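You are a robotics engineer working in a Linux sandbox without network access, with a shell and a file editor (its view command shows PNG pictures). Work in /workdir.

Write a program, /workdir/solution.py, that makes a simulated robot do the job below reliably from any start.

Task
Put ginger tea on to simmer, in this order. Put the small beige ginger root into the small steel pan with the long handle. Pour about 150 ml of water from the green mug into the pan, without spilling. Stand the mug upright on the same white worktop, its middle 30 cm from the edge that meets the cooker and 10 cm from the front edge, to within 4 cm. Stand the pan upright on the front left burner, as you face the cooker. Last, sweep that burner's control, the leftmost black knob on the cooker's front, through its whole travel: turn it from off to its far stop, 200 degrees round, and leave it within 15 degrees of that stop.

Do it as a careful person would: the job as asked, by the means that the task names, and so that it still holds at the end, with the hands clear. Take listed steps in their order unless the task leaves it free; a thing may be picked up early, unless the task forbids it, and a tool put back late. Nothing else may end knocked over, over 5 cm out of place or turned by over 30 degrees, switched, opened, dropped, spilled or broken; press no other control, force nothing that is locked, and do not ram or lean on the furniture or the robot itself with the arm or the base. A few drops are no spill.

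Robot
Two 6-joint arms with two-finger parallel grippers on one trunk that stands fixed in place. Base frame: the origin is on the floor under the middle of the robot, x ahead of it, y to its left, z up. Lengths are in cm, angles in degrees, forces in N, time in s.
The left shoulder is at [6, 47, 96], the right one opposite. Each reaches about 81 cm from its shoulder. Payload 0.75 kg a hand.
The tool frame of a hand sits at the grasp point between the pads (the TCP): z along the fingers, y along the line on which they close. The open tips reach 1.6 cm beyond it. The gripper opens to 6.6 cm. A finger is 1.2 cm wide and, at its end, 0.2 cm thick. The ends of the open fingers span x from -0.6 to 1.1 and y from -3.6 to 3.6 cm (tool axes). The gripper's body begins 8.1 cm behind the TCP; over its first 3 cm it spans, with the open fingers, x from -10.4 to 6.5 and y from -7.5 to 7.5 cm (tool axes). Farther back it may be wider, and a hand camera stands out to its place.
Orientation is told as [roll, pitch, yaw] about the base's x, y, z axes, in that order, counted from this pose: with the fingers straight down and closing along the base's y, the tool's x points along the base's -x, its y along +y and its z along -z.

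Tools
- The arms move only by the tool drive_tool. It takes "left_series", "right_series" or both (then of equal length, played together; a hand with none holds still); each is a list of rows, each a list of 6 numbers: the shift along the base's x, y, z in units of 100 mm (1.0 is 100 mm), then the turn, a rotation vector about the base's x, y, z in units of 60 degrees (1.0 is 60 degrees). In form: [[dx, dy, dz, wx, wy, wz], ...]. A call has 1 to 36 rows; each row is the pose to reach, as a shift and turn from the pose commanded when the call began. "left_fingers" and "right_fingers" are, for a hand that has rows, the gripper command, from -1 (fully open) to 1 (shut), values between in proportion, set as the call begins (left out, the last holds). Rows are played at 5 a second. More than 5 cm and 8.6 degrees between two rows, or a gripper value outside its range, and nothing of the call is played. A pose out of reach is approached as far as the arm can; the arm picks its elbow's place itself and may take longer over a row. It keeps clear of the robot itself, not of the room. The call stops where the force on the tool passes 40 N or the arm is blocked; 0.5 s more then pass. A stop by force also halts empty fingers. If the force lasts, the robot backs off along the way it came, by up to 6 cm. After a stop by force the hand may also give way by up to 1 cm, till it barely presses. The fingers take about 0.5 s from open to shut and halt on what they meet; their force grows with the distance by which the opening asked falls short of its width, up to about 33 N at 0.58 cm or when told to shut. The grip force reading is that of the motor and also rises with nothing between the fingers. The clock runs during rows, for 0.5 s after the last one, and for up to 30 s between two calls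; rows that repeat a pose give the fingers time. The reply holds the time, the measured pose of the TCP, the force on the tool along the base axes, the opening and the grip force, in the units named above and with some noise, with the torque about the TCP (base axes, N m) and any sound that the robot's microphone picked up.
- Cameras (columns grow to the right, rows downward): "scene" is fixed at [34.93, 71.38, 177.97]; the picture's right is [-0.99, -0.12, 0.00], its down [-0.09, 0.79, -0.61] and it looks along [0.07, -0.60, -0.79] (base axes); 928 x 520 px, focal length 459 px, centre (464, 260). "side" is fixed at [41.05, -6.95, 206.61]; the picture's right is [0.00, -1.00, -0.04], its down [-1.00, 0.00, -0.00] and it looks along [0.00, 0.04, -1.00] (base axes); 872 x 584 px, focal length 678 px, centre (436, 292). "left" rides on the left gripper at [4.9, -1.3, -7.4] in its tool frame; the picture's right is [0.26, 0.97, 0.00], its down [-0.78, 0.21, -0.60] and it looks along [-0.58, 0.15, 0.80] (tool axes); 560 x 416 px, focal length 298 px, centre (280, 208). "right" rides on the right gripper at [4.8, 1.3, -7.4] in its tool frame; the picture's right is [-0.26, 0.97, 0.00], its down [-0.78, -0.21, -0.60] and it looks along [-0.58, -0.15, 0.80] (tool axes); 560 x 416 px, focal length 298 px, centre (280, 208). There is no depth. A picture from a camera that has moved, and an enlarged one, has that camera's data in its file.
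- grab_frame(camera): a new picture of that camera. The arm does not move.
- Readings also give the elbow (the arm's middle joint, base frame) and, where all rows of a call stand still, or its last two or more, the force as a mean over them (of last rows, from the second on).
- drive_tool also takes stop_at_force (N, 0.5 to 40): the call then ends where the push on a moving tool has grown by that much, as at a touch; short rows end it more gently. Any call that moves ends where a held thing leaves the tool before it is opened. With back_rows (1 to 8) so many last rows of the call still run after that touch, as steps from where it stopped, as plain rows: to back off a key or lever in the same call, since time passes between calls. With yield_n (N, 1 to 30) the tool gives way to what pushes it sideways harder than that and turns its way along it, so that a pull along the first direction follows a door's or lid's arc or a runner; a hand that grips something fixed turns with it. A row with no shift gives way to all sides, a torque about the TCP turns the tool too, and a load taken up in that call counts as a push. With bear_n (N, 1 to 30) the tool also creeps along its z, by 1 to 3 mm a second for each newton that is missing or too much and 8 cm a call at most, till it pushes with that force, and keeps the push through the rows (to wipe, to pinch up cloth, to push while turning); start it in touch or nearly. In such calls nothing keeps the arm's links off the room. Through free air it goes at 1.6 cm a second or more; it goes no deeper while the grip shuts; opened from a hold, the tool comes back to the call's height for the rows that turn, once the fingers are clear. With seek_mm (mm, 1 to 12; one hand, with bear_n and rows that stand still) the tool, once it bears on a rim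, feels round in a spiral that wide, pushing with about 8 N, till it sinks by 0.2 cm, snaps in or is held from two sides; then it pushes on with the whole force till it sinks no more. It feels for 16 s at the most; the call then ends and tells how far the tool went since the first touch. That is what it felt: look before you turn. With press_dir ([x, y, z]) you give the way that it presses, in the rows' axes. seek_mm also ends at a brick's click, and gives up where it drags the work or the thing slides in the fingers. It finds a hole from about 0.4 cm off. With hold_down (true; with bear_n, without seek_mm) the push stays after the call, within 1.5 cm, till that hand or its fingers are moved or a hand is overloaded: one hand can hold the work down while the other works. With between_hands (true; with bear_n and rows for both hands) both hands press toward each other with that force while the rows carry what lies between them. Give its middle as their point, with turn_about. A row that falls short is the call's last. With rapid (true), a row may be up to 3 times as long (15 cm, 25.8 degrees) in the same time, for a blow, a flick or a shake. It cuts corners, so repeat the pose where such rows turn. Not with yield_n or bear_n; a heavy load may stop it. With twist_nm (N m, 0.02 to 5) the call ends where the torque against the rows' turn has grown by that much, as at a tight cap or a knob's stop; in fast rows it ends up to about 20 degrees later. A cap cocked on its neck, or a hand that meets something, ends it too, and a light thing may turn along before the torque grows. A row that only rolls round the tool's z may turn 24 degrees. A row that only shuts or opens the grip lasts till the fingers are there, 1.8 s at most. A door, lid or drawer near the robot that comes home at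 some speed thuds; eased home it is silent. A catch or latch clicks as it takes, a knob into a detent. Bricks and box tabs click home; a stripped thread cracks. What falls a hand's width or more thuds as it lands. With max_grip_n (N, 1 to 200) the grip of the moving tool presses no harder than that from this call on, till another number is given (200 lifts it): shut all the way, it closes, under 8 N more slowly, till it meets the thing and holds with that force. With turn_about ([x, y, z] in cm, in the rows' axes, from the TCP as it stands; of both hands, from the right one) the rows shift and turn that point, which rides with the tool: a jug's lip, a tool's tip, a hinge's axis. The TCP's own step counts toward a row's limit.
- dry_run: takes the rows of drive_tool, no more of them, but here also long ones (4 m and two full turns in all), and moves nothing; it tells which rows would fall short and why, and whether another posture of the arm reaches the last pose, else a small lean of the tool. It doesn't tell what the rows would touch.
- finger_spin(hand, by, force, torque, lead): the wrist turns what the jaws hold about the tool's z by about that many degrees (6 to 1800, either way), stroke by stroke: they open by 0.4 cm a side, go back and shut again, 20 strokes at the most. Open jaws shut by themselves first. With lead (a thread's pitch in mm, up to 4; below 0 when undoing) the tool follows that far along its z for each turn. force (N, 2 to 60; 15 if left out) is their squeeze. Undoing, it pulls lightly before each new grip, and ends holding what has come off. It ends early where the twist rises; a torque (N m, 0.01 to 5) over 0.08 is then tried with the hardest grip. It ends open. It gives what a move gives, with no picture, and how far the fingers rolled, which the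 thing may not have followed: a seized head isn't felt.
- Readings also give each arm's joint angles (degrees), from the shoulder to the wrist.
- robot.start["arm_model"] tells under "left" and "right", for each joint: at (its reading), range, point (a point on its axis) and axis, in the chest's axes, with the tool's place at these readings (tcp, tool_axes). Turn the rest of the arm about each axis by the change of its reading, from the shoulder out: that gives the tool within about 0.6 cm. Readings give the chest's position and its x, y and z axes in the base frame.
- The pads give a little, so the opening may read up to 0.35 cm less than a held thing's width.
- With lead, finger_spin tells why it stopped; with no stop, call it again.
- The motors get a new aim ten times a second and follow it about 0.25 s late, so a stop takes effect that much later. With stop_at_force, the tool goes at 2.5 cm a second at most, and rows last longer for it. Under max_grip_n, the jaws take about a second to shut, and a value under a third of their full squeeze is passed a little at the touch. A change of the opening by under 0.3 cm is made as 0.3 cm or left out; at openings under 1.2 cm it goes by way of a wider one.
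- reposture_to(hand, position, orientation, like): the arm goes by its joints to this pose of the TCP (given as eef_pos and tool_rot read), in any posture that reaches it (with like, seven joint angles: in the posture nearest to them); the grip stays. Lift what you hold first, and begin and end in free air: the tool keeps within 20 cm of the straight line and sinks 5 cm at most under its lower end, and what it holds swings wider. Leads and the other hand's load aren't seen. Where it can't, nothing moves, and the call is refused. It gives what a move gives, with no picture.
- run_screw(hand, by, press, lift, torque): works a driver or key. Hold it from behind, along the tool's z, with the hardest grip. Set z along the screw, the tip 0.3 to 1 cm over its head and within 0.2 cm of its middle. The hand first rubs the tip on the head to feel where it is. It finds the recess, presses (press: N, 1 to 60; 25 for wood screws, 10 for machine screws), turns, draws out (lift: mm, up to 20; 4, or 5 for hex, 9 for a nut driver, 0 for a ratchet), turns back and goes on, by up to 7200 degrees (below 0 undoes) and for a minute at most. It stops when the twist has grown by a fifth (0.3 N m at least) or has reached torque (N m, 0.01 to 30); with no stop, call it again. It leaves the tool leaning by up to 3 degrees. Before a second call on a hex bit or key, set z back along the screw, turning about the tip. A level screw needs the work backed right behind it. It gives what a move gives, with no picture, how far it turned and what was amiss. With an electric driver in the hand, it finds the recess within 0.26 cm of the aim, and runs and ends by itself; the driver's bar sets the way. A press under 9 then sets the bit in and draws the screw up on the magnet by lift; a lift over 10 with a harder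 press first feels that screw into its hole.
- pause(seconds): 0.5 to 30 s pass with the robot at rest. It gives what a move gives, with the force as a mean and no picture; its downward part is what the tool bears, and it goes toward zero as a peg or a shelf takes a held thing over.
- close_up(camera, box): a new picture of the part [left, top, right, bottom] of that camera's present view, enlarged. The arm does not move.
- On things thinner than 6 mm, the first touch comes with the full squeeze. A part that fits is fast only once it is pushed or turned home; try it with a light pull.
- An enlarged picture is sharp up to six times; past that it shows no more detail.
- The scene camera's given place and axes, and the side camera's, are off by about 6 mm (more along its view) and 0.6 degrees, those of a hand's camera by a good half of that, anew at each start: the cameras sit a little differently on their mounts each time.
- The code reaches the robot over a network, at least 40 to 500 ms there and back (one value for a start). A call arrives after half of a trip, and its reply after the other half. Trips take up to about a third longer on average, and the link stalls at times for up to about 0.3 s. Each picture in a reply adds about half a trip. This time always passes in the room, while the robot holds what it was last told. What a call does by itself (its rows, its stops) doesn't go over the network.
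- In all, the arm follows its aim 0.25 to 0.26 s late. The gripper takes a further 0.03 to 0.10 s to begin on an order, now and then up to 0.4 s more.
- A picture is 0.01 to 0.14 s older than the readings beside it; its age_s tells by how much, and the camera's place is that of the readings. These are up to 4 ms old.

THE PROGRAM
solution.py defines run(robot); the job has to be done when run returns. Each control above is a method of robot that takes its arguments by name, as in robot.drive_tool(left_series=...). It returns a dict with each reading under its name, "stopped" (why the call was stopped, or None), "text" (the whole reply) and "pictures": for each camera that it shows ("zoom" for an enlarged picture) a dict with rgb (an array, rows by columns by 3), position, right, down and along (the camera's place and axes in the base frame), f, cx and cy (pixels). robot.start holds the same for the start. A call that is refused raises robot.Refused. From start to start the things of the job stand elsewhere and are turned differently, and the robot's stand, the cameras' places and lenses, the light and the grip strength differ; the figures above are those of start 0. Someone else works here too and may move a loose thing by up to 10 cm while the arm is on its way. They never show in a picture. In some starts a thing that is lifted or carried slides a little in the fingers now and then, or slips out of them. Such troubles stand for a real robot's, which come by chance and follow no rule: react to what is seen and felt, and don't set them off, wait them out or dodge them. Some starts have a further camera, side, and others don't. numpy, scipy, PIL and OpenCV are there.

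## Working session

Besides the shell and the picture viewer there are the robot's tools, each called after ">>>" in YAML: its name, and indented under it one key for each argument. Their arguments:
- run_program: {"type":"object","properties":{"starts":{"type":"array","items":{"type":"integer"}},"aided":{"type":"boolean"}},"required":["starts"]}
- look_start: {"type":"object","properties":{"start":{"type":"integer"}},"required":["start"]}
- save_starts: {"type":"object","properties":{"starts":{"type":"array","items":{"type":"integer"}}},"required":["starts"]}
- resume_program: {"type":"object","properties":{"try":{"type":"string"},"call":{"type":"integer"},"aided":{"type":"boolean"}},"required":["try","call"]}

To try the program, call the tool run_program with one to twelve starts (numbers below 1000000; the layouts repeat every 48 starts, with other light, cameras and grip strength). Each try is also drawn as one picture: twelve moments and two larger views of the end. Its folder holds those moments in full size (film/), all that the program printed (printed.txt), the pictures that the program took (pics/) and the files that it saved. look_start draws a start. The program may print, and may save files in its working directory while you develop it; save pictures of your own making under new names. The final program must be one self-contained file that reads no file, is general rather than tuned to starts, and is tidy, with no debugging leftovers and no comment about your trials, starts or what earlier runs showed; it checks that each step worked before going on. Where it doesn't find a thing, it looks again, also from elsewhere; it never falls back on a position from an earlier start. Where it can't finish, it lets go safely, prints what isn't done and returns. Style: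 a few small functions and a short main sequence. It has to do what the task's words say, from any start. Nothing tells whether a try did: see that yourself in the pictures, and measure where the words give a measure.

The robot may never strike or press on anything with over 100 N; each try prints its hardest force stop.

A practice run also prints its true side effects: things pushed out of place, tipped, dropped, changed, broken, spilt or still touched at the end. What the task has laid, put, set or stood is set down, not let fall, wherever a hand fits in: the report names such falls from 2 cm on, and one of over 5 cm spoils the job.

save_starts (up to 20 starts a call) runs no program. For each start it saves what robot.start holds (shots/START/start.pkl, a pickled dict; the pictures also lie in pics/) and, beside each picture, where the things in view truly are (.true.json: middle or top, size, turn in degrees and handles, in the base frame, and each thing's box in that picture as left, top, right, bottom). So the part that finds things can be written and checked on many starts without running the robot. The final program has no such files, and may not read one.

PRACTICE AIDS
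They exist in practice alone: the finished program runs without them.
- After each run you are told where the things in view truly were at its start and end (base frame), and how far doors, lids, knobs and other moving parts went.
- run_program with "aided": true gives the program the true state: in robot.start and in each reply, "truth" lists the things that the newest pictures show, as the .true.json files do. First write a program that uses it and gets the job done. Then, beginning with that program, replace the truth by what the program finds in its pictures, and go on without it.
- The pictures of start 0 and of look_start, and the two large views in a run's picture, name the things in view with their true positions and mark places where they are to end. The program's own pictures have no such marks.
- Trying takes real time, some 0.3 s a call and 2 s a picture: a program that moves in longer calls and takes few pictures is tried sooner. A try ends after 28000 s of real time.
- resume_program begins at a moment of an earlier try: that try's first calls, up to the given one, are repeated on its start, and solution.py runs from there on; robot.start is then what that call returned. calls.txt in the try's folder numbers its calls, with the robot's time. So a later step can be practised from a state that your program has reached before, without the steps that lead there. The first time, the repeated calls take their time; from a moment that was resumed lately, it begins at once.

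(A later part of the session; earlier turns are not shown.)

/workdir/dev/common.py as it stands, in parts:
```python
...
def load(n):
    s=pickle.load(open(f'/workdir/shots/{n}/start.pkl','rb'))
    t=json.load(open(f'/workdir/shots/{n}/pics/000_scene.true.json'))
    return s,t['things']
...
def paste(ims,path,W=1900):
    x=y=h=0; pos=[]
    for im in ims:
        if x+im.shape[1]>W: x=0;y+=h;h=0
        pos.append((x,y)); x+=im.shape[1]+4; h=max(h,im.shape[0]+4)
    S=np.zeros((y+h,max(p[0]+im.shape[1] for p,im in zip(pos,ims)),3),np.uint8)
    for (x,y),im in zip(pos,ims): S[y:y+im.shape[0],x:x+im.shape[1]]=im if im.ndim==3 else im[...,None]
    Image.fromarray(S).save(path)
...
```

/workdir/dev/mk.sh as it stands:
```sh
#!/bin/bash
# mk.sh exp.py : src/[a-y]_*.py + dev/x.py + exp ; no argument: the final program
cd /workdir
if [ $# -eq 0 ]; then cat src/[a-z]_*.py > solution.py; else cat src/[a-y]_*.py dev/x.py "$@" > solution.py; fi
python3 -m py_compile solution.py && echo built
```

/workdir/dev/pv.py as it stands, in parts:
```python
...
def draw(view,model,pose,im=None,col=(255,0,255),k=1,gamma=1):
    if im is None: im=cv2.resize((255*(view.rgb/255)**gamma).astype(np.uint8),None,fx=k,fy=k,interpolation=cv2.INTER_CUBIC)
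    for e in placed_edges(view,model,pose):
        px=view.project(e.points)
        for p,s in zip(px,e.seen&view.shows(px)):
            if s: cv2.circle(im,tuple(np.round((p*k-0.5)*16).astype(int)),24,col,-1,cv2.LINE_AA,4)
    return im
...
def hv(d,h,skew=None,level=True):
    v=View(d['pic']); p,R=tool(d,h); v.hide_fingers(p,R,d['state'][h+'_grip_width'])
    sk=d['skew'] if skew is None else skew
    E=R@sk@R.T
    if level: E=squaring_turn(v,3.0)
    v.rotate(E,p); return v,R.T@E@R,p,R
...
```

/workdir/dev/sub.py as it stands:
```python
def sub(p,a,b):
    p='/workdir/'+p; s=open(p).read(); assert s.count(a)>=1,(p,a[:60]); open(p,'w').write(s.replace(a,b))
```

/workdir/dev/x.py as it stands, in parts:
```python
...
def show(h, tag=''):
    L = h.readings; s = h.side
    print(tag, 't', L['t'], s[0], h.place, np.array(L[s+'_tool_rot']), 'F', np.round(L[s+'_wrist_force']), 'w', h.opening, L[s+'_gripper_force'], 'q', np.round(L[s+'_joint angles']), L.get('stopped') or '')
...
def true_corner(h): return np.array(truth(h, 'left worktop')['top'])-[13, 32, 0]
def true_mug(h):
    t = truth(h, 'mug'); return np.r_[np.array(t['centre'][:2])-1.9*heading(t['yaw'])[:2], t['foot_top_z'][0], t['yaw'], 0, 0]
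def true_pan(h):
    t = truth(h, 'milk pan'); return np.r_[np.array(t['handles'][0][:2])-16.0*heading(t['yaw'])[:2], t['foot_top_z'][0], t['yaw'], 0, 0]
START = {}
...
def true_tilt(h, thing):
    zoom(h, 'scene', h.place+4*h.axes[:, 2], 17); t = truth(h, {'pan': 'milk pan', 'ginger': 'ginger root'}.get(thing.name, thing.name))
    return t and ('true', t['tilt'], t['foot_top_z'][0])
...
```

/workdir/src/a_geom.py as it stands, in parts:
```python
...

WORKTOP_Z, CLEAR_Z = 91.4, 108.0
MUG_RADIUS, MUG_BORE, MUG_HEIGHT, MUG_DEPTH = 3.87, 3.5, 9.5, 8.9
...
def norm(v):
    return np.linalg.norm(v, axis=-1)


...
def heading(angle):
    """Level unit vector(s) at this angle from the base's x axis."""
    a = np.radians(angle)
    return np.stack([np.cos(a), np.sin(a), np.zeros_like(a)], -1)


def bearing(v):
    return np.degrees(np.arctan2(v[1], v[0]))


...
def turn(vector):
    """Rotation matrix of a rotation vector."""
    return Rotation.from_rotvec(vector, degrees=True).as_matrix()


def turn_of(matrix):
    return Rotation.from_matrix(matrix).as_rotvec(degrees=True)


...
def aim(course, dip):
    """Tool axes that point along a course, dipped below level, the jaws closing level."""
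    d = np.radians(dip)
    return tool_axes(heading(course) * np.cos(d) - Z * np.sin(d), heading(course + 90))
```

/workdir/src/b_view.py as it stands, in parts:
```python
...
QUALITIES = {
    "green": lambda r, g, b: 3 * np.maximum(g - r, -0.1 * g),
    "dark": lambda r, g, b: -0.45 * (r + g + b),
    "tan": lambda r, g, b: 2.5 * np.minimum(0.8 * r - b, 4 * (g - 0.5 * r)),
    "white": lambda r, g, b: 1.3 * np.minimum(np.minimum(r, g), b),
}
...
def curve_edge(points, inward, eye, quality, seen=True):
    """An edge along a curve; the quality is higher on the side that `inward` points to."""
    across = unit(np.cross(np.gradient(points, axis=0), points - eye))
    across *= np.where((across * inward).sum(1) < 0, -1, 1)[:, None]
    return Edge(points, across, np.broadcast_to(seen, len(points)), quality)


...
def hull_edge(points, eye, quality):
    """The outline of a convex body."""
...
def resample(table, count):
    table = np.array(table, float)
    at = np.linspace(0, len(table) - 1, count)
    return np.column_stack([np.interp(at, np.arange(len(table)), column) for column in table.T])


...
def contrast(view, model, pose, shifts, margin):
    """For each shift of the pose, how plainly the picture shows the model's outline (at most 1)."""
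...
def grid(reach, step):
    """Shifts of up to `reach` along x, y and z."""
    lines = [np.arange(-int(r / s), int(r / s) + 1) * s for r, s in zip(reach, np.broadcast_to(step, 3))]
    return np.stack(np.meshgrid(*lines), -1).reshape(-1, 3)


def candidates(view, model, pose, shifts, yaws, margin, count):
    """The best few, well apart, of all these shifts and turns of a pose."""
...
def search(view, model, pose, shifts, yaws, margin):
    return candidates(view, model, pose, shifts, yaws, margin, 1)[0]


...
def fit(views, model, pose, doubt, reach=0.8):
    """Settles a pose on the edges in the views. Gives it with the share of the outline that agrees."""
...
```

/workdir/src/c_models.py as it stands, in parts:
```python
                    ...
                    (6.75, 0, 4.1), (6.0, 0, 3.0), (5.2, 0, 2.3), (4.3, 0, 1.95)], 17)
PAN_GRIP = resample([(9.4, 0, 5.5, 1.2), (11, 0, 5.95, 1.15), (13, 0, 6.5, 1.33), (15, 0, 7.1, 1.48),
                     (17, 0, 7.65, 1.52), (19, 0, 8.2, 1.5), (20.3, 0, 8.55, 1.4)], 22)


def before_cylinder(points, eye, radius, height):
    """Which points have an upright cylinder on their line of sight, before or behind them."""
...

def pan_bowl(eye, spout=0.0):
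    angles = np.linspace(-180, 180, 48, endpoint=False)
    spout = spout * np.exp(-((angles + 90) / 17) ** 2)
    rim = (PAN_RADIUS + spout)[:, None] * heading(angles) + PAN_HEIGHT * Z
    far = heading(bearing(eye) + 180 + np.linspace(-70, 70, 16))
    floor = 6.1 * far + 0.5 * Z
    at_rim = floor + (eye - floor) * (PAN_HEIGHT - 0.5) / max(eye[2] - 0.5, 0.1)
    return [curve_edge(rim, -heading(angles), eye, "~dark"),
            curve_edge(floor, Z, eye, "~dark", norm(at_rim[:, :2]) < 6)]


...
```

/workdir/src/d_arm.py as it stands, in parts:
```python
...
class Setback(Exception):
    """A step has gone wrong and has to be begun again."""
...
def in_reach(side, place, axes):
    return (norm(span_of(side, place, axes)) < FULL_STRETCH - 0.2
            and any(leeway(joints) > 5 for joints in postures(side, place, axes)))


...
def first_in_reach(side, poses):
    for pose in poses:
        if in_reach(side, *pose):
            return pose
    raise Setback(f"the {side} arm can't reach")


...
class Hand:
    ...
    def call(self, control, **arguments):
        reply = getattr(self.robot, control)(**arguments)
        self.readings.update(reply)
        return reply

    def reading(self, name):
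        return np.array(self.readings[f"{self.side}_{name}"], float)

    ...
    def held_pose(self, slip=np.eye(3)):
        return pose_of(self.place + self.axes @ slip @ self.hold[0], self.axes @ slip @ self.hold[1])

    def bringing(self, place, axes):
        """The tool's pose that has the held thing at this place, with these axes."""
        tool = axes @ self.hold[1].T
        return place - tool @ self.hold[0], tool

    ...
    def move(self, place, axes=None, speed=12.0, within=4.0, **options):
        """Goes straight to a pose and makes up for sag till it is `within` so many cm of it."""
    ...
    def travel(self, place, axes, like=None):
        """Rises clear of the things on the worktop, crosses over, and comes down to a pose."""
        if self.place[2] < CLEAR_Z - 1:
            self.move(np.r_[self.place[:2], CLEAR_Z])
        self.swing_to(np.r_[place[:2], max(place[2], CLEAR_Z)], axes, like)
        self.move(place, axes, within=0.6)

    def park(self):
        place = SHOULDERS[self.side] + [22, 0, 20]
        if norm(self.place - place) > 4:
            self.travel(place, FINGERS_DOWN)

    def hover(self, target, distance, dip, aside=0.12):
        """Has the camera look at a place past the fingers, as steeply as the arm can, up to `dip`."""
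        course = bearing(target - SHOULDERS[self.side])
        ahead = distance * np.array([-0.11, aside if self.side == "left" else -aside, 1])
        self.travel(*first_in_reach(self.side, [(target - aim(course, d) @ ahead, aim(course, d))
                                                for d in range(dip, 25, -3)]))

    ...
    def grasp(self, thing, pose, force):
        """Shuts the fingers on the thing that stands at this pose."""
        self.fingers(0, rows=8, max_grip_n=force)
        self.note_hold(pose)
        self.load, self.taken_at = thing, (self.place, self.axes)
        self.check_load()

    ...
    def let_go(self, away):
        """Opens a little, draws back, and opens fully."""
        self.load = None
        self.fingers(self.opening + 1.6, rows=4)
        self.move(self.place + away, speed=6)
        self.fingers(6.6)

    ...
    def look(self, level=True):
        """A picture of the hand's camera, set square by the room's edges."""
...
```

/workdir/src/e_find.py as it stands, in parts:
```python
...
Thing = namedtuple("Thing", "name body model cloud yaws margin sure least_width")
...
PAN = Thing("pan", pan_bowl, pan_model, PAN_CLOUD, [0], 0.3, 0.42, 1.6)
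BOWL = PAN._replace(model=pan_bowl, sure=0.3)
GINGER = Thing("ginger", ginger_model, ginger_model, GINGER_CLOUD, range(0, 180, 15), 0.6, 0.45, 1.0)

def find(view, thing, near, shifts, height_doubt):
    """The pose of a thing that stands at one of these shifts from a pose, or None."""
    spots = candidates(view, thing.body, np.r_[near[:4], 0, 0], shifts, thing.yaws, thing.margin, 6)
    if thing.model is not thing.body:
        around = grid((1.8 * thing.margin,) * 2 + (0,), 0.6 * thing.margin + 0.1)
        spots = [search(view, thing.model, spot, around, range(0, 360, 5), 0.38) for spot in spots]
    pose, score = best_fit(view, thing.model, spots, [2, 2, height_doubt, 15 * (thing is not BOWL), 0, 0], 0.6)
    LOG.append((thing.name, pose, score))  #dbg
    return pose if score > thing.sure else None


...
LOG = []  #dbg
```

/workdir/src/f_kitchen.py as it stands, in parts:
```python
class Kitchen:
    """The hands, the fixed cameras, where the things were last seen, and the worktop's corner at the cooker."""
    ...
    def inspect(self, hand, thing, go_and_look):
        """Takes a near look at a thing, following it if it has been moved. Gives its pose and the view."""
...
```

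View /workdir/dev/a.png

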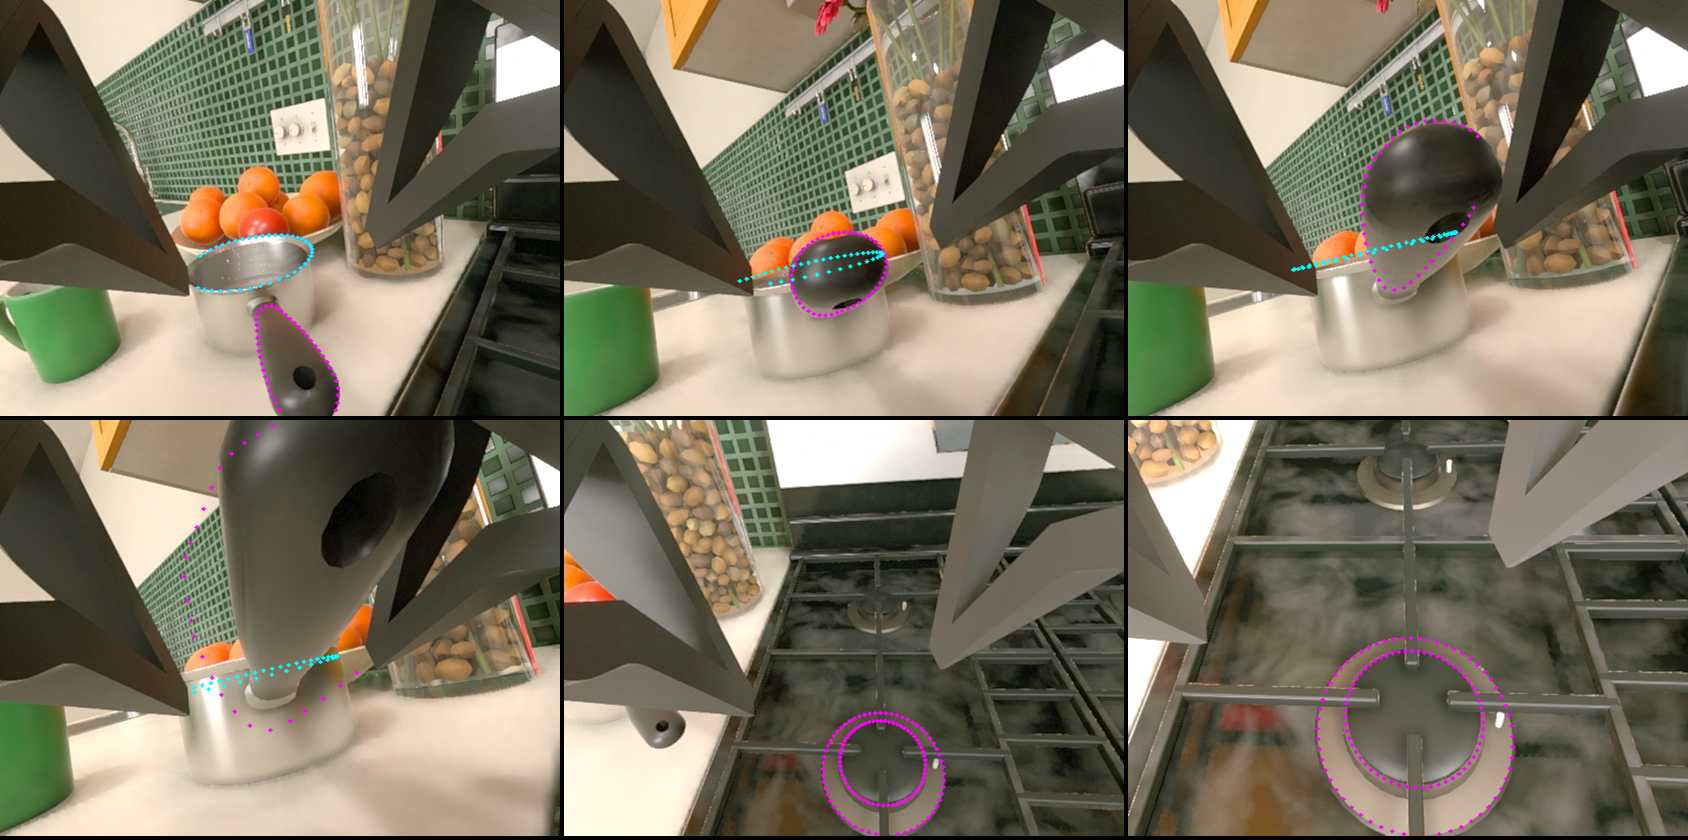

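```bash
cd /workdir
python3 - <<'E'
import sys; sys.path.insert(0,'dev')
from sub import sub
sub('src/c_models.py','''PAN_GRIP = resample([(9.4, 0, 5.5, 1.2), (11, 0, 5.95, 1.15), (13, 0, 6.5, 1.33), (15, 0, 7.1, 1.48),
                     (17, 0, 7.65, 1.52), (19, 0, 8.2, 1.5), (20.3, 0, 8.55, 1.4)], 22)
''','''PAN_GRIP = resample([(9.4, 0, 5.5, 1.2), (11, 0, 5.95, 1.15), (13, 0, 6.5, 1.33), (15, 0, 7.1, 1.48),
                     (17, 0, 7.65, 1.52), (19, 0, 8.2, 1.5), (20.3, 0, 8.55, 1.4)], 22)
PAN_GRIP_SKIN = np.vstack([[x, 0, z] + heading(np.arange(0, 360, 15)) @ [wide * Y, wide * (0.7 * Z - 0.2 * X), 0 * X]
                           for x, _, z, wide in [*PAN_GRIP[::3], (21.2, 0, 8.8, 0.95), (21.7, 0, 8.95, 0.3)]])
''')
sub('src/c_models.py','''def pan_bowl(eye, spout=0.0):''','''def pan_handle_end_on(eye):
    return [hull_edge(PAN_GRIP_SKIN, eye, "dark")]


def pan_bowl(eye, spout=0.0):''')
sub('src/a_geom.py','WORKTOP_Z, CLEAR_Z = 91.4, 108.0','WORKTOP_Z, GRATE_Z, CLEAR_Z = 91.4, 94.6, 108.0')
sub('src/e_find.py','''GINGER = Thing(''','''BURNER = Thing("burner", burner_model, burner_model, None, [0], 0.35, 0.25, None)
GINGER = Thing(''')
sub('src/e_find.py','15 * (thing is not BOWL)','15 * (thing not in (BOWL, BURNER))')
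E
sed -i 's/15 \* (thing not in (BOWL, BURNER))/15/' src/e_find.py
python3 - <<'E'
import sys; sys.path.insert(0,'/workdir/dev')
from sub import sub
sub('src/e_find.py','[2, 2, height_doubt, 15, 0, 0]','[2, 2, height_doubt, 15 * (thing.model is not pan_bowl), 0, 0]')
E
cat > src/i_pan.py <<'E'


# ---------------------------------------------------------------- the pan

def pan_grip(pan, dip, back=0.0):
    """The fingers lie along the handle, whose end passes between the gripper's body and its camera."""
    axes = aim(pan[3] + 180, dip)
    return pan[:3] + 14.3 * heading(pan[3]) + 7.0 * Z - back * axes[:, 2], axes


def see_burner(kitchen):
    """The middle of the burner nearest to the worktop's corner, level with its grate."""
    hand, near = kitchen.right, kitchen.corner + [15, -17, 1]
    for distance, dip in ((22, 80), (17, 70), (27, 85)):
        hand.hover(near - 4 * X, distance, dip)
        ring = find(hand.look(), BURNER, np.r_[near, 0], grid((7, 7, 0), 0.4), 1.0)
        print('burner', LOG[-1][1][:3] - kitchen.corner, round(LOG[-1][2], 2), turn_of(hand.skew))  #dbg
        if ring is not None:
            return np.r_[ring[:2], GRATE_Z]
    raise Setback("the burner wasn't found")


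def take_pan(kitchen):
    hand = kitchen.right

    def go_and_look(pan):
        hand.travel(*first_in_reach(hand.side, (pan_grip(pan, dip, 12) for dip in (50, 45, 40, 35))))
        return hand.look()

    pan, _ = kitchen.inspect(hand, PAN, go_and_look)
    dip = next((dip for dip in (30, 27, 24) if in_reach(hand.side, *pan_grip(pan, dip, 0.5))), 22)
    hand.move(*pan_grip(pan, dip, 12), speed=8)
    hand.move(*pan_grip(pan, dip, 7), speed=6, within=0.4)
    view = hand.look()
    pan = search(view, pan_handle_end_on, pan, grid((1.5, 1.5, 1.5), 0.3) @ aim(pan[3], 15).T * [1, 1, 1], [0], 0.2)
    pan, score = fit([view], pan_handle_end_on, pan, [0.5, 0.5, 0.5, 0, 0, 0], 0.4)
    print('handle', pan[:4], round(score, 2), 'dip', dip, turn_of(hand.skew))  #dbg
    if score < 0.25:
        raise Setback("the pan's handle isn't before the fingers")
    hand.move(*pan_grip(pan, dip, 2), speed=5, within=0.4)
    hand.move(*pan_grip(pan, dip), speed=3, within=0.4)
    hand.grasp(PAN, pan, 200)
    show(hand, 'grip')  #dbg


def stand_pan(kitchen, goal):
    """The pan hangs a little nose down from the fingers and comes level again as it is lowered."""
    hand = kitchen.right
    level = hand.held_pose()[2]
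    place, axes = hand.bringing(goal + (level - WORKTOP_Z) * Z * 0, turn(Z * -125))
    hand.move(hand.place + 14 * Z, speed=5, within=1.5)
    print('lifted', true_tilt(hand, PAN)); hand.look(False)  #dbg
    hand.move(np.r_[place[:2], hand.place[2]], axes, speed=9, within=1.5)
    hand.move(place + 8 * Z, axes, speed=5, within=0.6)
    print('over burner', true_tilt(hand, PAN))  #dbg
    hand.move(place + 1.5 * Z, axes, speed=3, within=0.6)
    print('nearly', hand.place - place, hand.reading('wrist_force'), true_tilt(hand, PAN))  #dbg
    hand.move(place - 0.3 * Z, axes, speed=2)
    print('down', hand.place - place, hand.reading('wrist_force'), true_tilt(hand, PAN)); hand.look(False)  #dbg
    kitchen.poses["pan"] = np.r_[goal, -125, 0, 0]
    hand.let_go(-10 * hand.axes[:, 2])
E
cat > dev/e14.py <<'E'
def resumed(robot):
    robot.start.setdefault('pictures', {})
    K = Kitchen(robot); K.cameras = ['scene']
    r = K.left.call('grab_frame', camera='scene'); START['pictures'] = dict(r['pictures'])
    K.corner = true_corner(K.left); K.poses['pan'] = true_pan(K.left); K.poses['mug'] = true_mug(K.left)
    return K
def run(robot):
    K = resumed(robot); H = K.right
    b = see_burner(K)
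    take_pan(K)
    stand_pan(K, b)
    H.hover(b - 4 * X, 22, 80); v = H.look()
    p = find(v, BOWL, K.poses['pan'], grid((6, 6, 0), 0.35), 1.0); print(LOG[-1], b, true_pan(H), turn_of(H.skew))
    H.park()
E
dev/mk.sh dev/e14.py
```

```text
built
```

>>> resume_program:
  try: "023_start6"
  call: 96
  aided: true

```text
start 6: the program ran to its end; ended at 211 s after 42 calls; force stops 0; side effects: none; picture: runs/025_start6/film.png
truly, at the start (base frame, cm): ginger root middle [34.6, -10.2, 92.4], turned 92.0 degrees; milk pan middle [51.9, -8.2, 96.3], turned -125.0 degrees; mug middle [38.4, 2.9, 96.1], turned 150.0 degrees; left worktop top [44.0, 13.0, 91.4], turned -90.0 degrees; front left ring top [46.5, -36.5, 94.6], turned -90.0 degrees; front left knob middle [26.8, -32.9, 85.3], turned to 0.0 degrees (shut 0.0, open 200.0); burner cap middle [46.5, -36.5, 92.7], turned -90.0 degrees; pink gerbera middle [71.2, -11.4, 115.6], turned -90.0 degrees; back left knob middle [26.8, -44.0, 85.3], turned to 0.0 degrees (shut 0.0, open 200.0)
truly, at the end (base frame, cm): ginger root middle [45.0, -37.0, 96.1], turned 134.0 degrees; milk pan middle [41.8, -43.0, 99.5], turned -124.0 degrees; mug middle [39.8, 11.0, 96.1], turned 132.0 degrees; left worktop top [44.0, 13.0, 91.4], turned -90.0 degrees; front left ring top [46.5, -36.5, 94.6], turned -90.0 degrees; front left knob middle [26.8, -32.9, 85.3], turned to 0.0 degrees (shut 0.0, open 200.0); back left knob middle [26.8, -44.0, 85.3], turned to 0.0 degrees (shut 0.0, open 200.0); burner cap middle [46.5, -36.5, 92.7], turned -90.0 degrees; left hob grate middle [58.1, -39.4, 92.7], turned -90.0 degrees; back right knob middle [26.8, -70.0, 85.3], turned to 0.0 degrees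 (shut 0.0, open 200.0); burner cap middle [46.5, -77.5, 92.7], turned -90.0 degrees
truly, parts that move: front left knob turns from 0 (shut) to 200 (open) degrees: 0 at the start, 0 to 0 on the way, 0 at the end; back left knob turns from 0 (shut) to 200 (open) degrees: 0 at the start, 0 to 0 on the way, 0 at the end; back right knob turns from 0 (shut) to 200 (open) degrees: 0 at the start, 0 to 0 on the way, 0 at the end; utensil drawer slides from 0 (shut) to 400 (open) mm: 0 at the start, 0 to 0 on the way, 0 at the end; front right knob turns from 0 (shut) to 200 (open) degrees: 0 at the start, 0 to 0 on the way, 0 at the end
burner [ 14.48 -17.84   1.07] 0.19 [-2.14 -2.18 -3.3 ]
burner [ 14.12 -17.75   0.74] 0.23 [-2.16 -1.95 -2.69]
burner [ 14.85 -17.7    1.42] 0.4 [-2.16 -2.24 -3.99]
inspect pan [  56.36   -2.51   91.11 -124.78] 0.72 [ 0.98 -3.5  -2.44]
handle [  55.89   -1.84   91.17 -124.78] 0.6 dip 30 [ 2.38 -1.41 -2.07]
grip t 175.5 r [ 47.87 -13.67  98.15] [  5.4 -58.7  51.4] F [-8. -6.  2.] w 2.76 24.0 q [ 30.  12.   0. 109.  83.  24. -94.] 
lifted ('true', 0, 105.9)
over burner ('true', 2, 102.2)
nearly [-0.12  0.02  1.46] [ 0.6 -1.   1.4] ('true', 3, 95.3)
down [0.14 0.18 0.09] [-0.3 -2.3  5.8] ('true', 2, 94.4)
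('pan', array([  46.2 ,  -37.19,   94.4 , -125.  ,    0.  ,    0.  ]), np.float64(0.5811101690369515)) [ 45.85 -36.7   94.6 ] [  46.35  -37.04   94.6  -124.      0.      0.  ] [-2.32 -2.11 -3.58]
```

>>> resume_program:
  try: "022_start0"
  call: 93
  aided: true

```text
start 0: the program crashed; ended at 168 s after 10 calls; force stops 2, the hardest at 40 N; side effects: ginger root was let fall 2 cm into its place; picture: runs/026_start0/film.png
truly, at the start (base frame, cm): ginger root middle [43.6, 0.8, 92.4], turned -80.0 degrees; milk pan middle [61.9, 1.9, 96.3], turned -125.0 degrees; mug middle [48.4, 12.9, 96.1], turned 150.0 degrees; left worktop top [54.0, 23.0, 91.4], turned -90.0 degrees; front left ring top [56.5, -26.5, 94.6], turned -90.0 degrees; front left knob middle [36.8, -22.9, 85.3], turned to 0.0 degrees (shut 0.0, open 200.0); back right knob middle [36.8, -60.0, 85.3], turned to 0.0 degrees (shut 0.0, open 200.0); back left knob middle [36.8, -34.0, 85.3], turned to 0.0 degrees (shut 0.0, open 200.0); front right knob middle [36.8, -71.1, 85.3], turned to 0.0 degrees (shut 0.0, open 200.0); burner cap middle [56.5, -67.5, 92.7], turned -90.0 degrees; burner cap middle [56.5, -26.5, 92.7], turned -90.0 degrees
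truly, at the end (base frame, cm): ginger root middle [65.1, 6.7, 92.9], turned -35.0 degrees; milk pan middle [61.8, 1.5, 96.3], turned -121.0 degrees; mug middle [50.5, 22.4, 96.1], turned 155.0 degrees; left worktop top [54.0, 23.0, 91.4], turned -90.0 degrees; front left ring top [56.5, -26.5, 94.6], turned -90.0 degrees; front left knob middle [36.8, -22.9, 85.3], turned to 0.0 degrees (shut 0.0, open 200.0); burner cap middle [56.5, -26.5, 92.7], turned -90.0 degrees; back left knob middle [36.8, -34.0, 85.3], turned to 0.0 degrees (shut 0.0, open 200.0); left hob grate middle [68.2, -29.4, 92.7], turned -90.0 degrees; pink gerbera middle [81.2, -1.4, 115.6], turned -90.0 degrees
truly, parts that move: front left knob turns from 0 (shut) to 200 (open) degrees: 0 at the start, 0 to 0 on the way, 0 at the end; back right knob turns from 0 (shut) to 200 (open) degrees: 0 at the start, 0 to 0 on the way, 0 at the end; back left knob turns from 0 (shut) to 200 (open) degrees: 0 at the start, 0 to 0 on the way, 0 at the end; front right knob turns from 0 (shut) to 200 (open) degrees: 0 at the start, 0 to 0 on the way, 0 at the end; utensil drawer slides from 0 (shut) to 400 (open) mm: 0 at the start, 0 to 0 on the way, 0 at the end
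burner [ 14.97 -17.59   1.28] 0.24 [ 1.18 -0.04  0.71]
burner [ 14.06 -17.81   0.44] 0.12 [0.97 0.01 0.07]
burner [ 14.26 -17.75   0.84] 0.2 [ 1.05 -0.16  0.87]
Traceback (most recent call last):
  File "solution.py", line 1224, in run
    b = see_burner(K)
  File "solution.py", line 1065, in see_burner
    raise Setback("the burner wasn't found")
<run_path>.Setback: the burner wasn't found
```

```bash
cd /workdir; cat > dev/t10.py <<'E'
from pv import *
np.set_printoptions(precision=2,suppress=True,linewidth=200)
ims=[]
for run,C in (('025_start6',(31,-19)),('026_start0',(41,-9))):
  R_=glob.glob(f'/workdir/runs/{run}')[0]
  for f in sorted(glob.glob(R_+'/p0*.pkl'))[1:4]:
    d=pickle.load(open(f,'rb')); v,sk,p,R=hv(d,'right')
    q=find(v,BURNER._replace(sure=0),np.r_[C[0]+15,C[1]-17,92.4,0],grid((7,7,0),.4),1.); print(q[:3]-[*C,91.4],round(LOG[-1][2],2), v.rgb.mean())
    ims.append(draw(v,burner_model,q,gamma=.6)[::-1,::-1].copy())
paste(ims,'/workdir/dev/a.png',1700)
E
cd dev; python3 t10.py
```

```text
[ 14.48 -17.84   1.07] 0.19 69.254745
[ 14.12 -17.75   0.74] 0.23 65.85842
[ 14.85 -17.7    1.42] 0.4 70.300835
[ 14.97 -17.59   1.28] 0.24 54.75112
[ 14.06 -17.81   0.44] 0.12 50.810944
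[ 14.26 -17.75   0.84] 0.2 69.58059
```

View /workdir/dev/a.png

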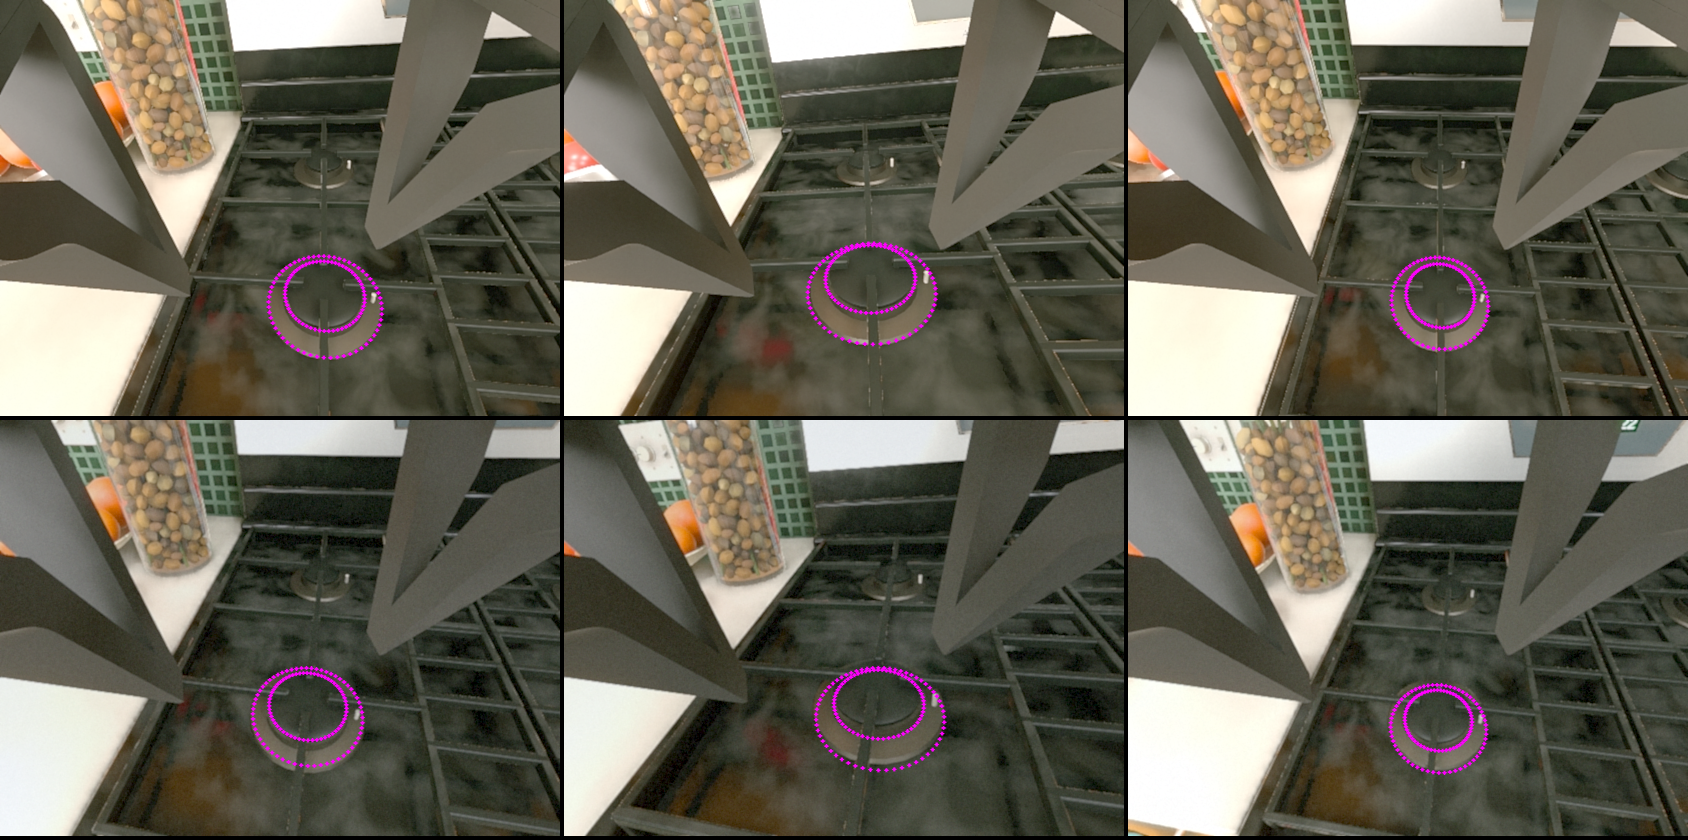

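```bash
cd /workdir; cat > dev/t10.py <<'E'
from pv import *
np.set_printoptions(precision=2,suppress=True,linewidth=200)
V=[]
for run,C,sl in (('024_start6',(31,-19),slice(1,2)),('025_start6',(31,-19),slice(1,4)),('026_start0',(41,-9),slice(1,4))):
  R_=glob.glob(f'/workdir/runs/{run}')[0]
  for f in sorted(glob.glob(R_+'/p0*.pkl'))[sl]:
    d=pickle.load(open(f,'rb')); v,sk,p,R=hv(d,'right'); V.append((v,C))
for name,qf in (('r3',lambda r,g,b:3*r),('r5',lambda r,g,b:5*r),('warm',lambda r,g,b:7*r-4*g)):
 QUALITIES[name]=qf
 for rin,h in ((3.85,1.3),(3.9,1.0)):
  def bm(eye):
    around = heading(bearing(eye)+np.linspace(-125,125,42))
    return [curve_edge(5.6 * around, -around, eye, name), curve_edge(rin * around + h * Z, around, eye, name)]
  T=BURNER._replace(sure=0,body=bm,model=bm); out=[]
  for v,C in V:
    q=find(v,T,np.r_[C[0]+15,C[1]-17,92.4,0],grid((7,7,0),.4),1.); s=LOG[-1][2]
    find(v,T,np.r_[C[0]+28,C[1]-14,92.4,0],grid((4,4,0),.4),1.)
    out.append(np.r_[q[:3]-[*C,91.4],s,LOG[-1][2]])
  print(name,rin,h); print(np.array(out).T)
E
cd dev; python3 t10.py
```

```text
r3 3.85 1.3
[[ 14.56  14.71  14.43  14.93  15.57  14.38  15.48]
 [-17.78 -17.79 -17.84 -17.73 -17.44 -17.66 -17.46]
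 [  0.59   0.17   0.17   0.29   0.86   1.4    1.15]
 [  0.34   0.33   0.3    0.32   0.28   0.45   0.34]
 [  0.23   0.32   0.33   0.23   0.24   0.27   0.26]]
r3 3.9 1.0
[[ 14.75  14.62  14.38  14.84  14.39  14.14  14.42]
 [-17.79 -17.8  -17.83 -17.74 -17.51 -17.69 -17.53]
 [  0.45   0.37   0.2    0.32   0.97   1.08   0.87]
 [  0.36   0.33   0.29   0.39   0.3    0.33   0.36]
 [  0.24   0.24   0.23   0.27   0.24   0.24   0.25]]
r5 3.85 1.3
[[ 14.56  14.72  14.43  14.93  21.63  14.39  15.47]
 [-17.78 -17.79 -17.84 -17.72 -12.56 -17.66 -17.46]
 [  0.61   0.14   0.17   0.32   1.36   1.39   1.16]
 [  0.35   0.34   0.3    0.32   0.31   0.46   0.35]
 [  0.28   0.34   0.31   0.29   0.31   0.33   0.32]]
r5 3.9 1.0
[[ 14.75  14.62  14.39  14.84  14.4   14.15  14.42]
 [-17.79 -17.8  -17.83 -17.74 -17.51 -17.7  -17.53]
 [  0.47   0.37   0.19   0.32   0.98   1.06   0.88]
 [  0.37   0.33   0.29   0.4    0.3    0.33   0.36]
 [  0.3    0.29   0.28   0.32   0.28   0.25   0.3 ]]
warm 3.85 1.3
[[ 14.56  14.87  14.43  14.91  15.49  14.37  15.42]
 [-17.77 -17.79 -17.83 -17.72 -17.44 -17.64 -17.44]
 [  0.59   0.76   0.19   0.36   0.91   1.43   1.22]
 [  0.34   0.41   0.3    0.32   0.29   0.5    0.36]
 [  0.24   0.31   0.23   0.25   0.28   0.28   0.26]]
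warm 3.9 1.0
[[ 14.75  14.61  14.38  14.82  14.34  14.1   14.38]
 [-17.79 -17.79 -17.82 -17.73 -17.49 -17.68 -17.51]
 [  0.45   0.42   0.2    0.36   1.11   1.12   0.95]
 [  0.37   0.33   0.29   0.39   0.3    0.33   0.37]
 [  0.26   0.24   0.24   0.29   0.26   0.29   0.26]]
```

```bash
cd /workdir; cat > dev/t10.py <<'E'
from pv import *
np.set_printoptions(precision=2,suppress=True,linewidth=200)
V=[]
for run,C,sl in (('024_start6',(31,-19),slice(1,2)),('025_start6',(31,-19),slice(1,4)),('026_start0',(41,-9),slice(1,4))):
  R_=glob.glob(f'/workdir/runs/{run}')[0]
  for f in sorted(glob.glob(R_+'/p0*.pkl'))[sl]:
    d=pickle.load(open(f,'rb')); v,sk,p,R=hv(d,'right'); V.append((v,C))
for name,qf in (('r3',lambda r,g,b:3*r),('warm',lambda r,g,b:7*r-4*g)):
 QUALITIES[name]=qf
 for inner,mg in ((1,.35),(1,.5),(0,.35)):
  def bm(eye):
    around = heading(bearing(eye)+np.linspace(-120,120,42))
    return [curve_edge(5.6 * around, -around, eye, name), curve_edge(4 * around + 1.1 * Z, around, eye, name)][:1+inner]
  out=[]
  for v,C in V:
    P=np.r_[C[0]+15,C[1]-17,91.8,0,0,0]
    c=candidates(v,bm,P,grid((8,8,0),.25),[0],mg,12); c=[c[0]]+[k for k in c if norm(k-c[0])>3]
    out.append(np.r_[c[0][:2]-C,[contrast(v,bm,k,np.zeros((1,3)),mg)[0] for k in c[:2]]])
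  print(name,inner,mg); print(np.array(out).T)
E
cd dev; python3 t10.py
```

```text
r3 1 0.35
[[ 15.    14.5   14.    15.    14.5   14.5   14.5 ]
 [-17.75 -18.   -18.   -17.75 -17.5  -17.5  -17.5 ]
 [  0.73   0.73   0.81   0.82   0.81   0.76   0.81]
 [  0.35   0.47   0.37   0.41   0.44   0.24   0.45]]
r3 1 0.5
[[ 15.    14.5   14.    15.    14.25  14.5   14.25]
 [-18.   -18.   -18.   -17.75 -17.5  -17.5  -17.5 ]
 [  0.75   0.78   0.86   0.86   0.82   0.81   0.84]
 [  0.44   0.52   0.42   0.47   0.48   0.32   0.52]]
r3 0 0.35
[[ 15.5   14.75  14.25  15.    14.75  14.5   14.75]
 [-17.75 -17.75 -18.   -17.75 -17.5  -17.5  -17.5 ]
 [  0.75   0.83   0.82   0.84   0.8    0.78   0.8 ]
 [  0.3    0.41   0.35   0.32   0.42   0.29   0.44]]
warm 1 0.35
[[ 15.    14.25  14.    15.    14.5   14.5   14.5 ]
 [-17.75 -17.75 -18.   -17.75 -17.5  -17.5  -17.5 ]
 [  0.78   0.84   0.89   0.86   0.85   0.82   0.84]
 [  0.36   0.48   0.45   0.43   0.43   0.43   0.45]]
warm 1 0.5
[[ 15.    14.5   14.    15.    14.25  14.5   14.25]
 [-18.   -18.   -18.   -17.75 -17.5  -17.5  -17.5 ]
 [  0.78   0.82   0.92   0.89   0.86   0.86   0.88]
 [  0.46   0.53   0.54   0.48   0.46   0.44   0.51]]
warm 0 0.35
[[ 15.5   14.75  14.25  15.25  14.75  14.5   15.  ]
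 [-17.75 -17.75 -18.   -17.75 -17.5  -17.5  -17.5 ]
 [  0.78   0.87   0.87   0.89   0.83   0.83   0.8 ]
 [  0.32   0.39   0.46   0.49   0.52   0.52   0.55]]
```

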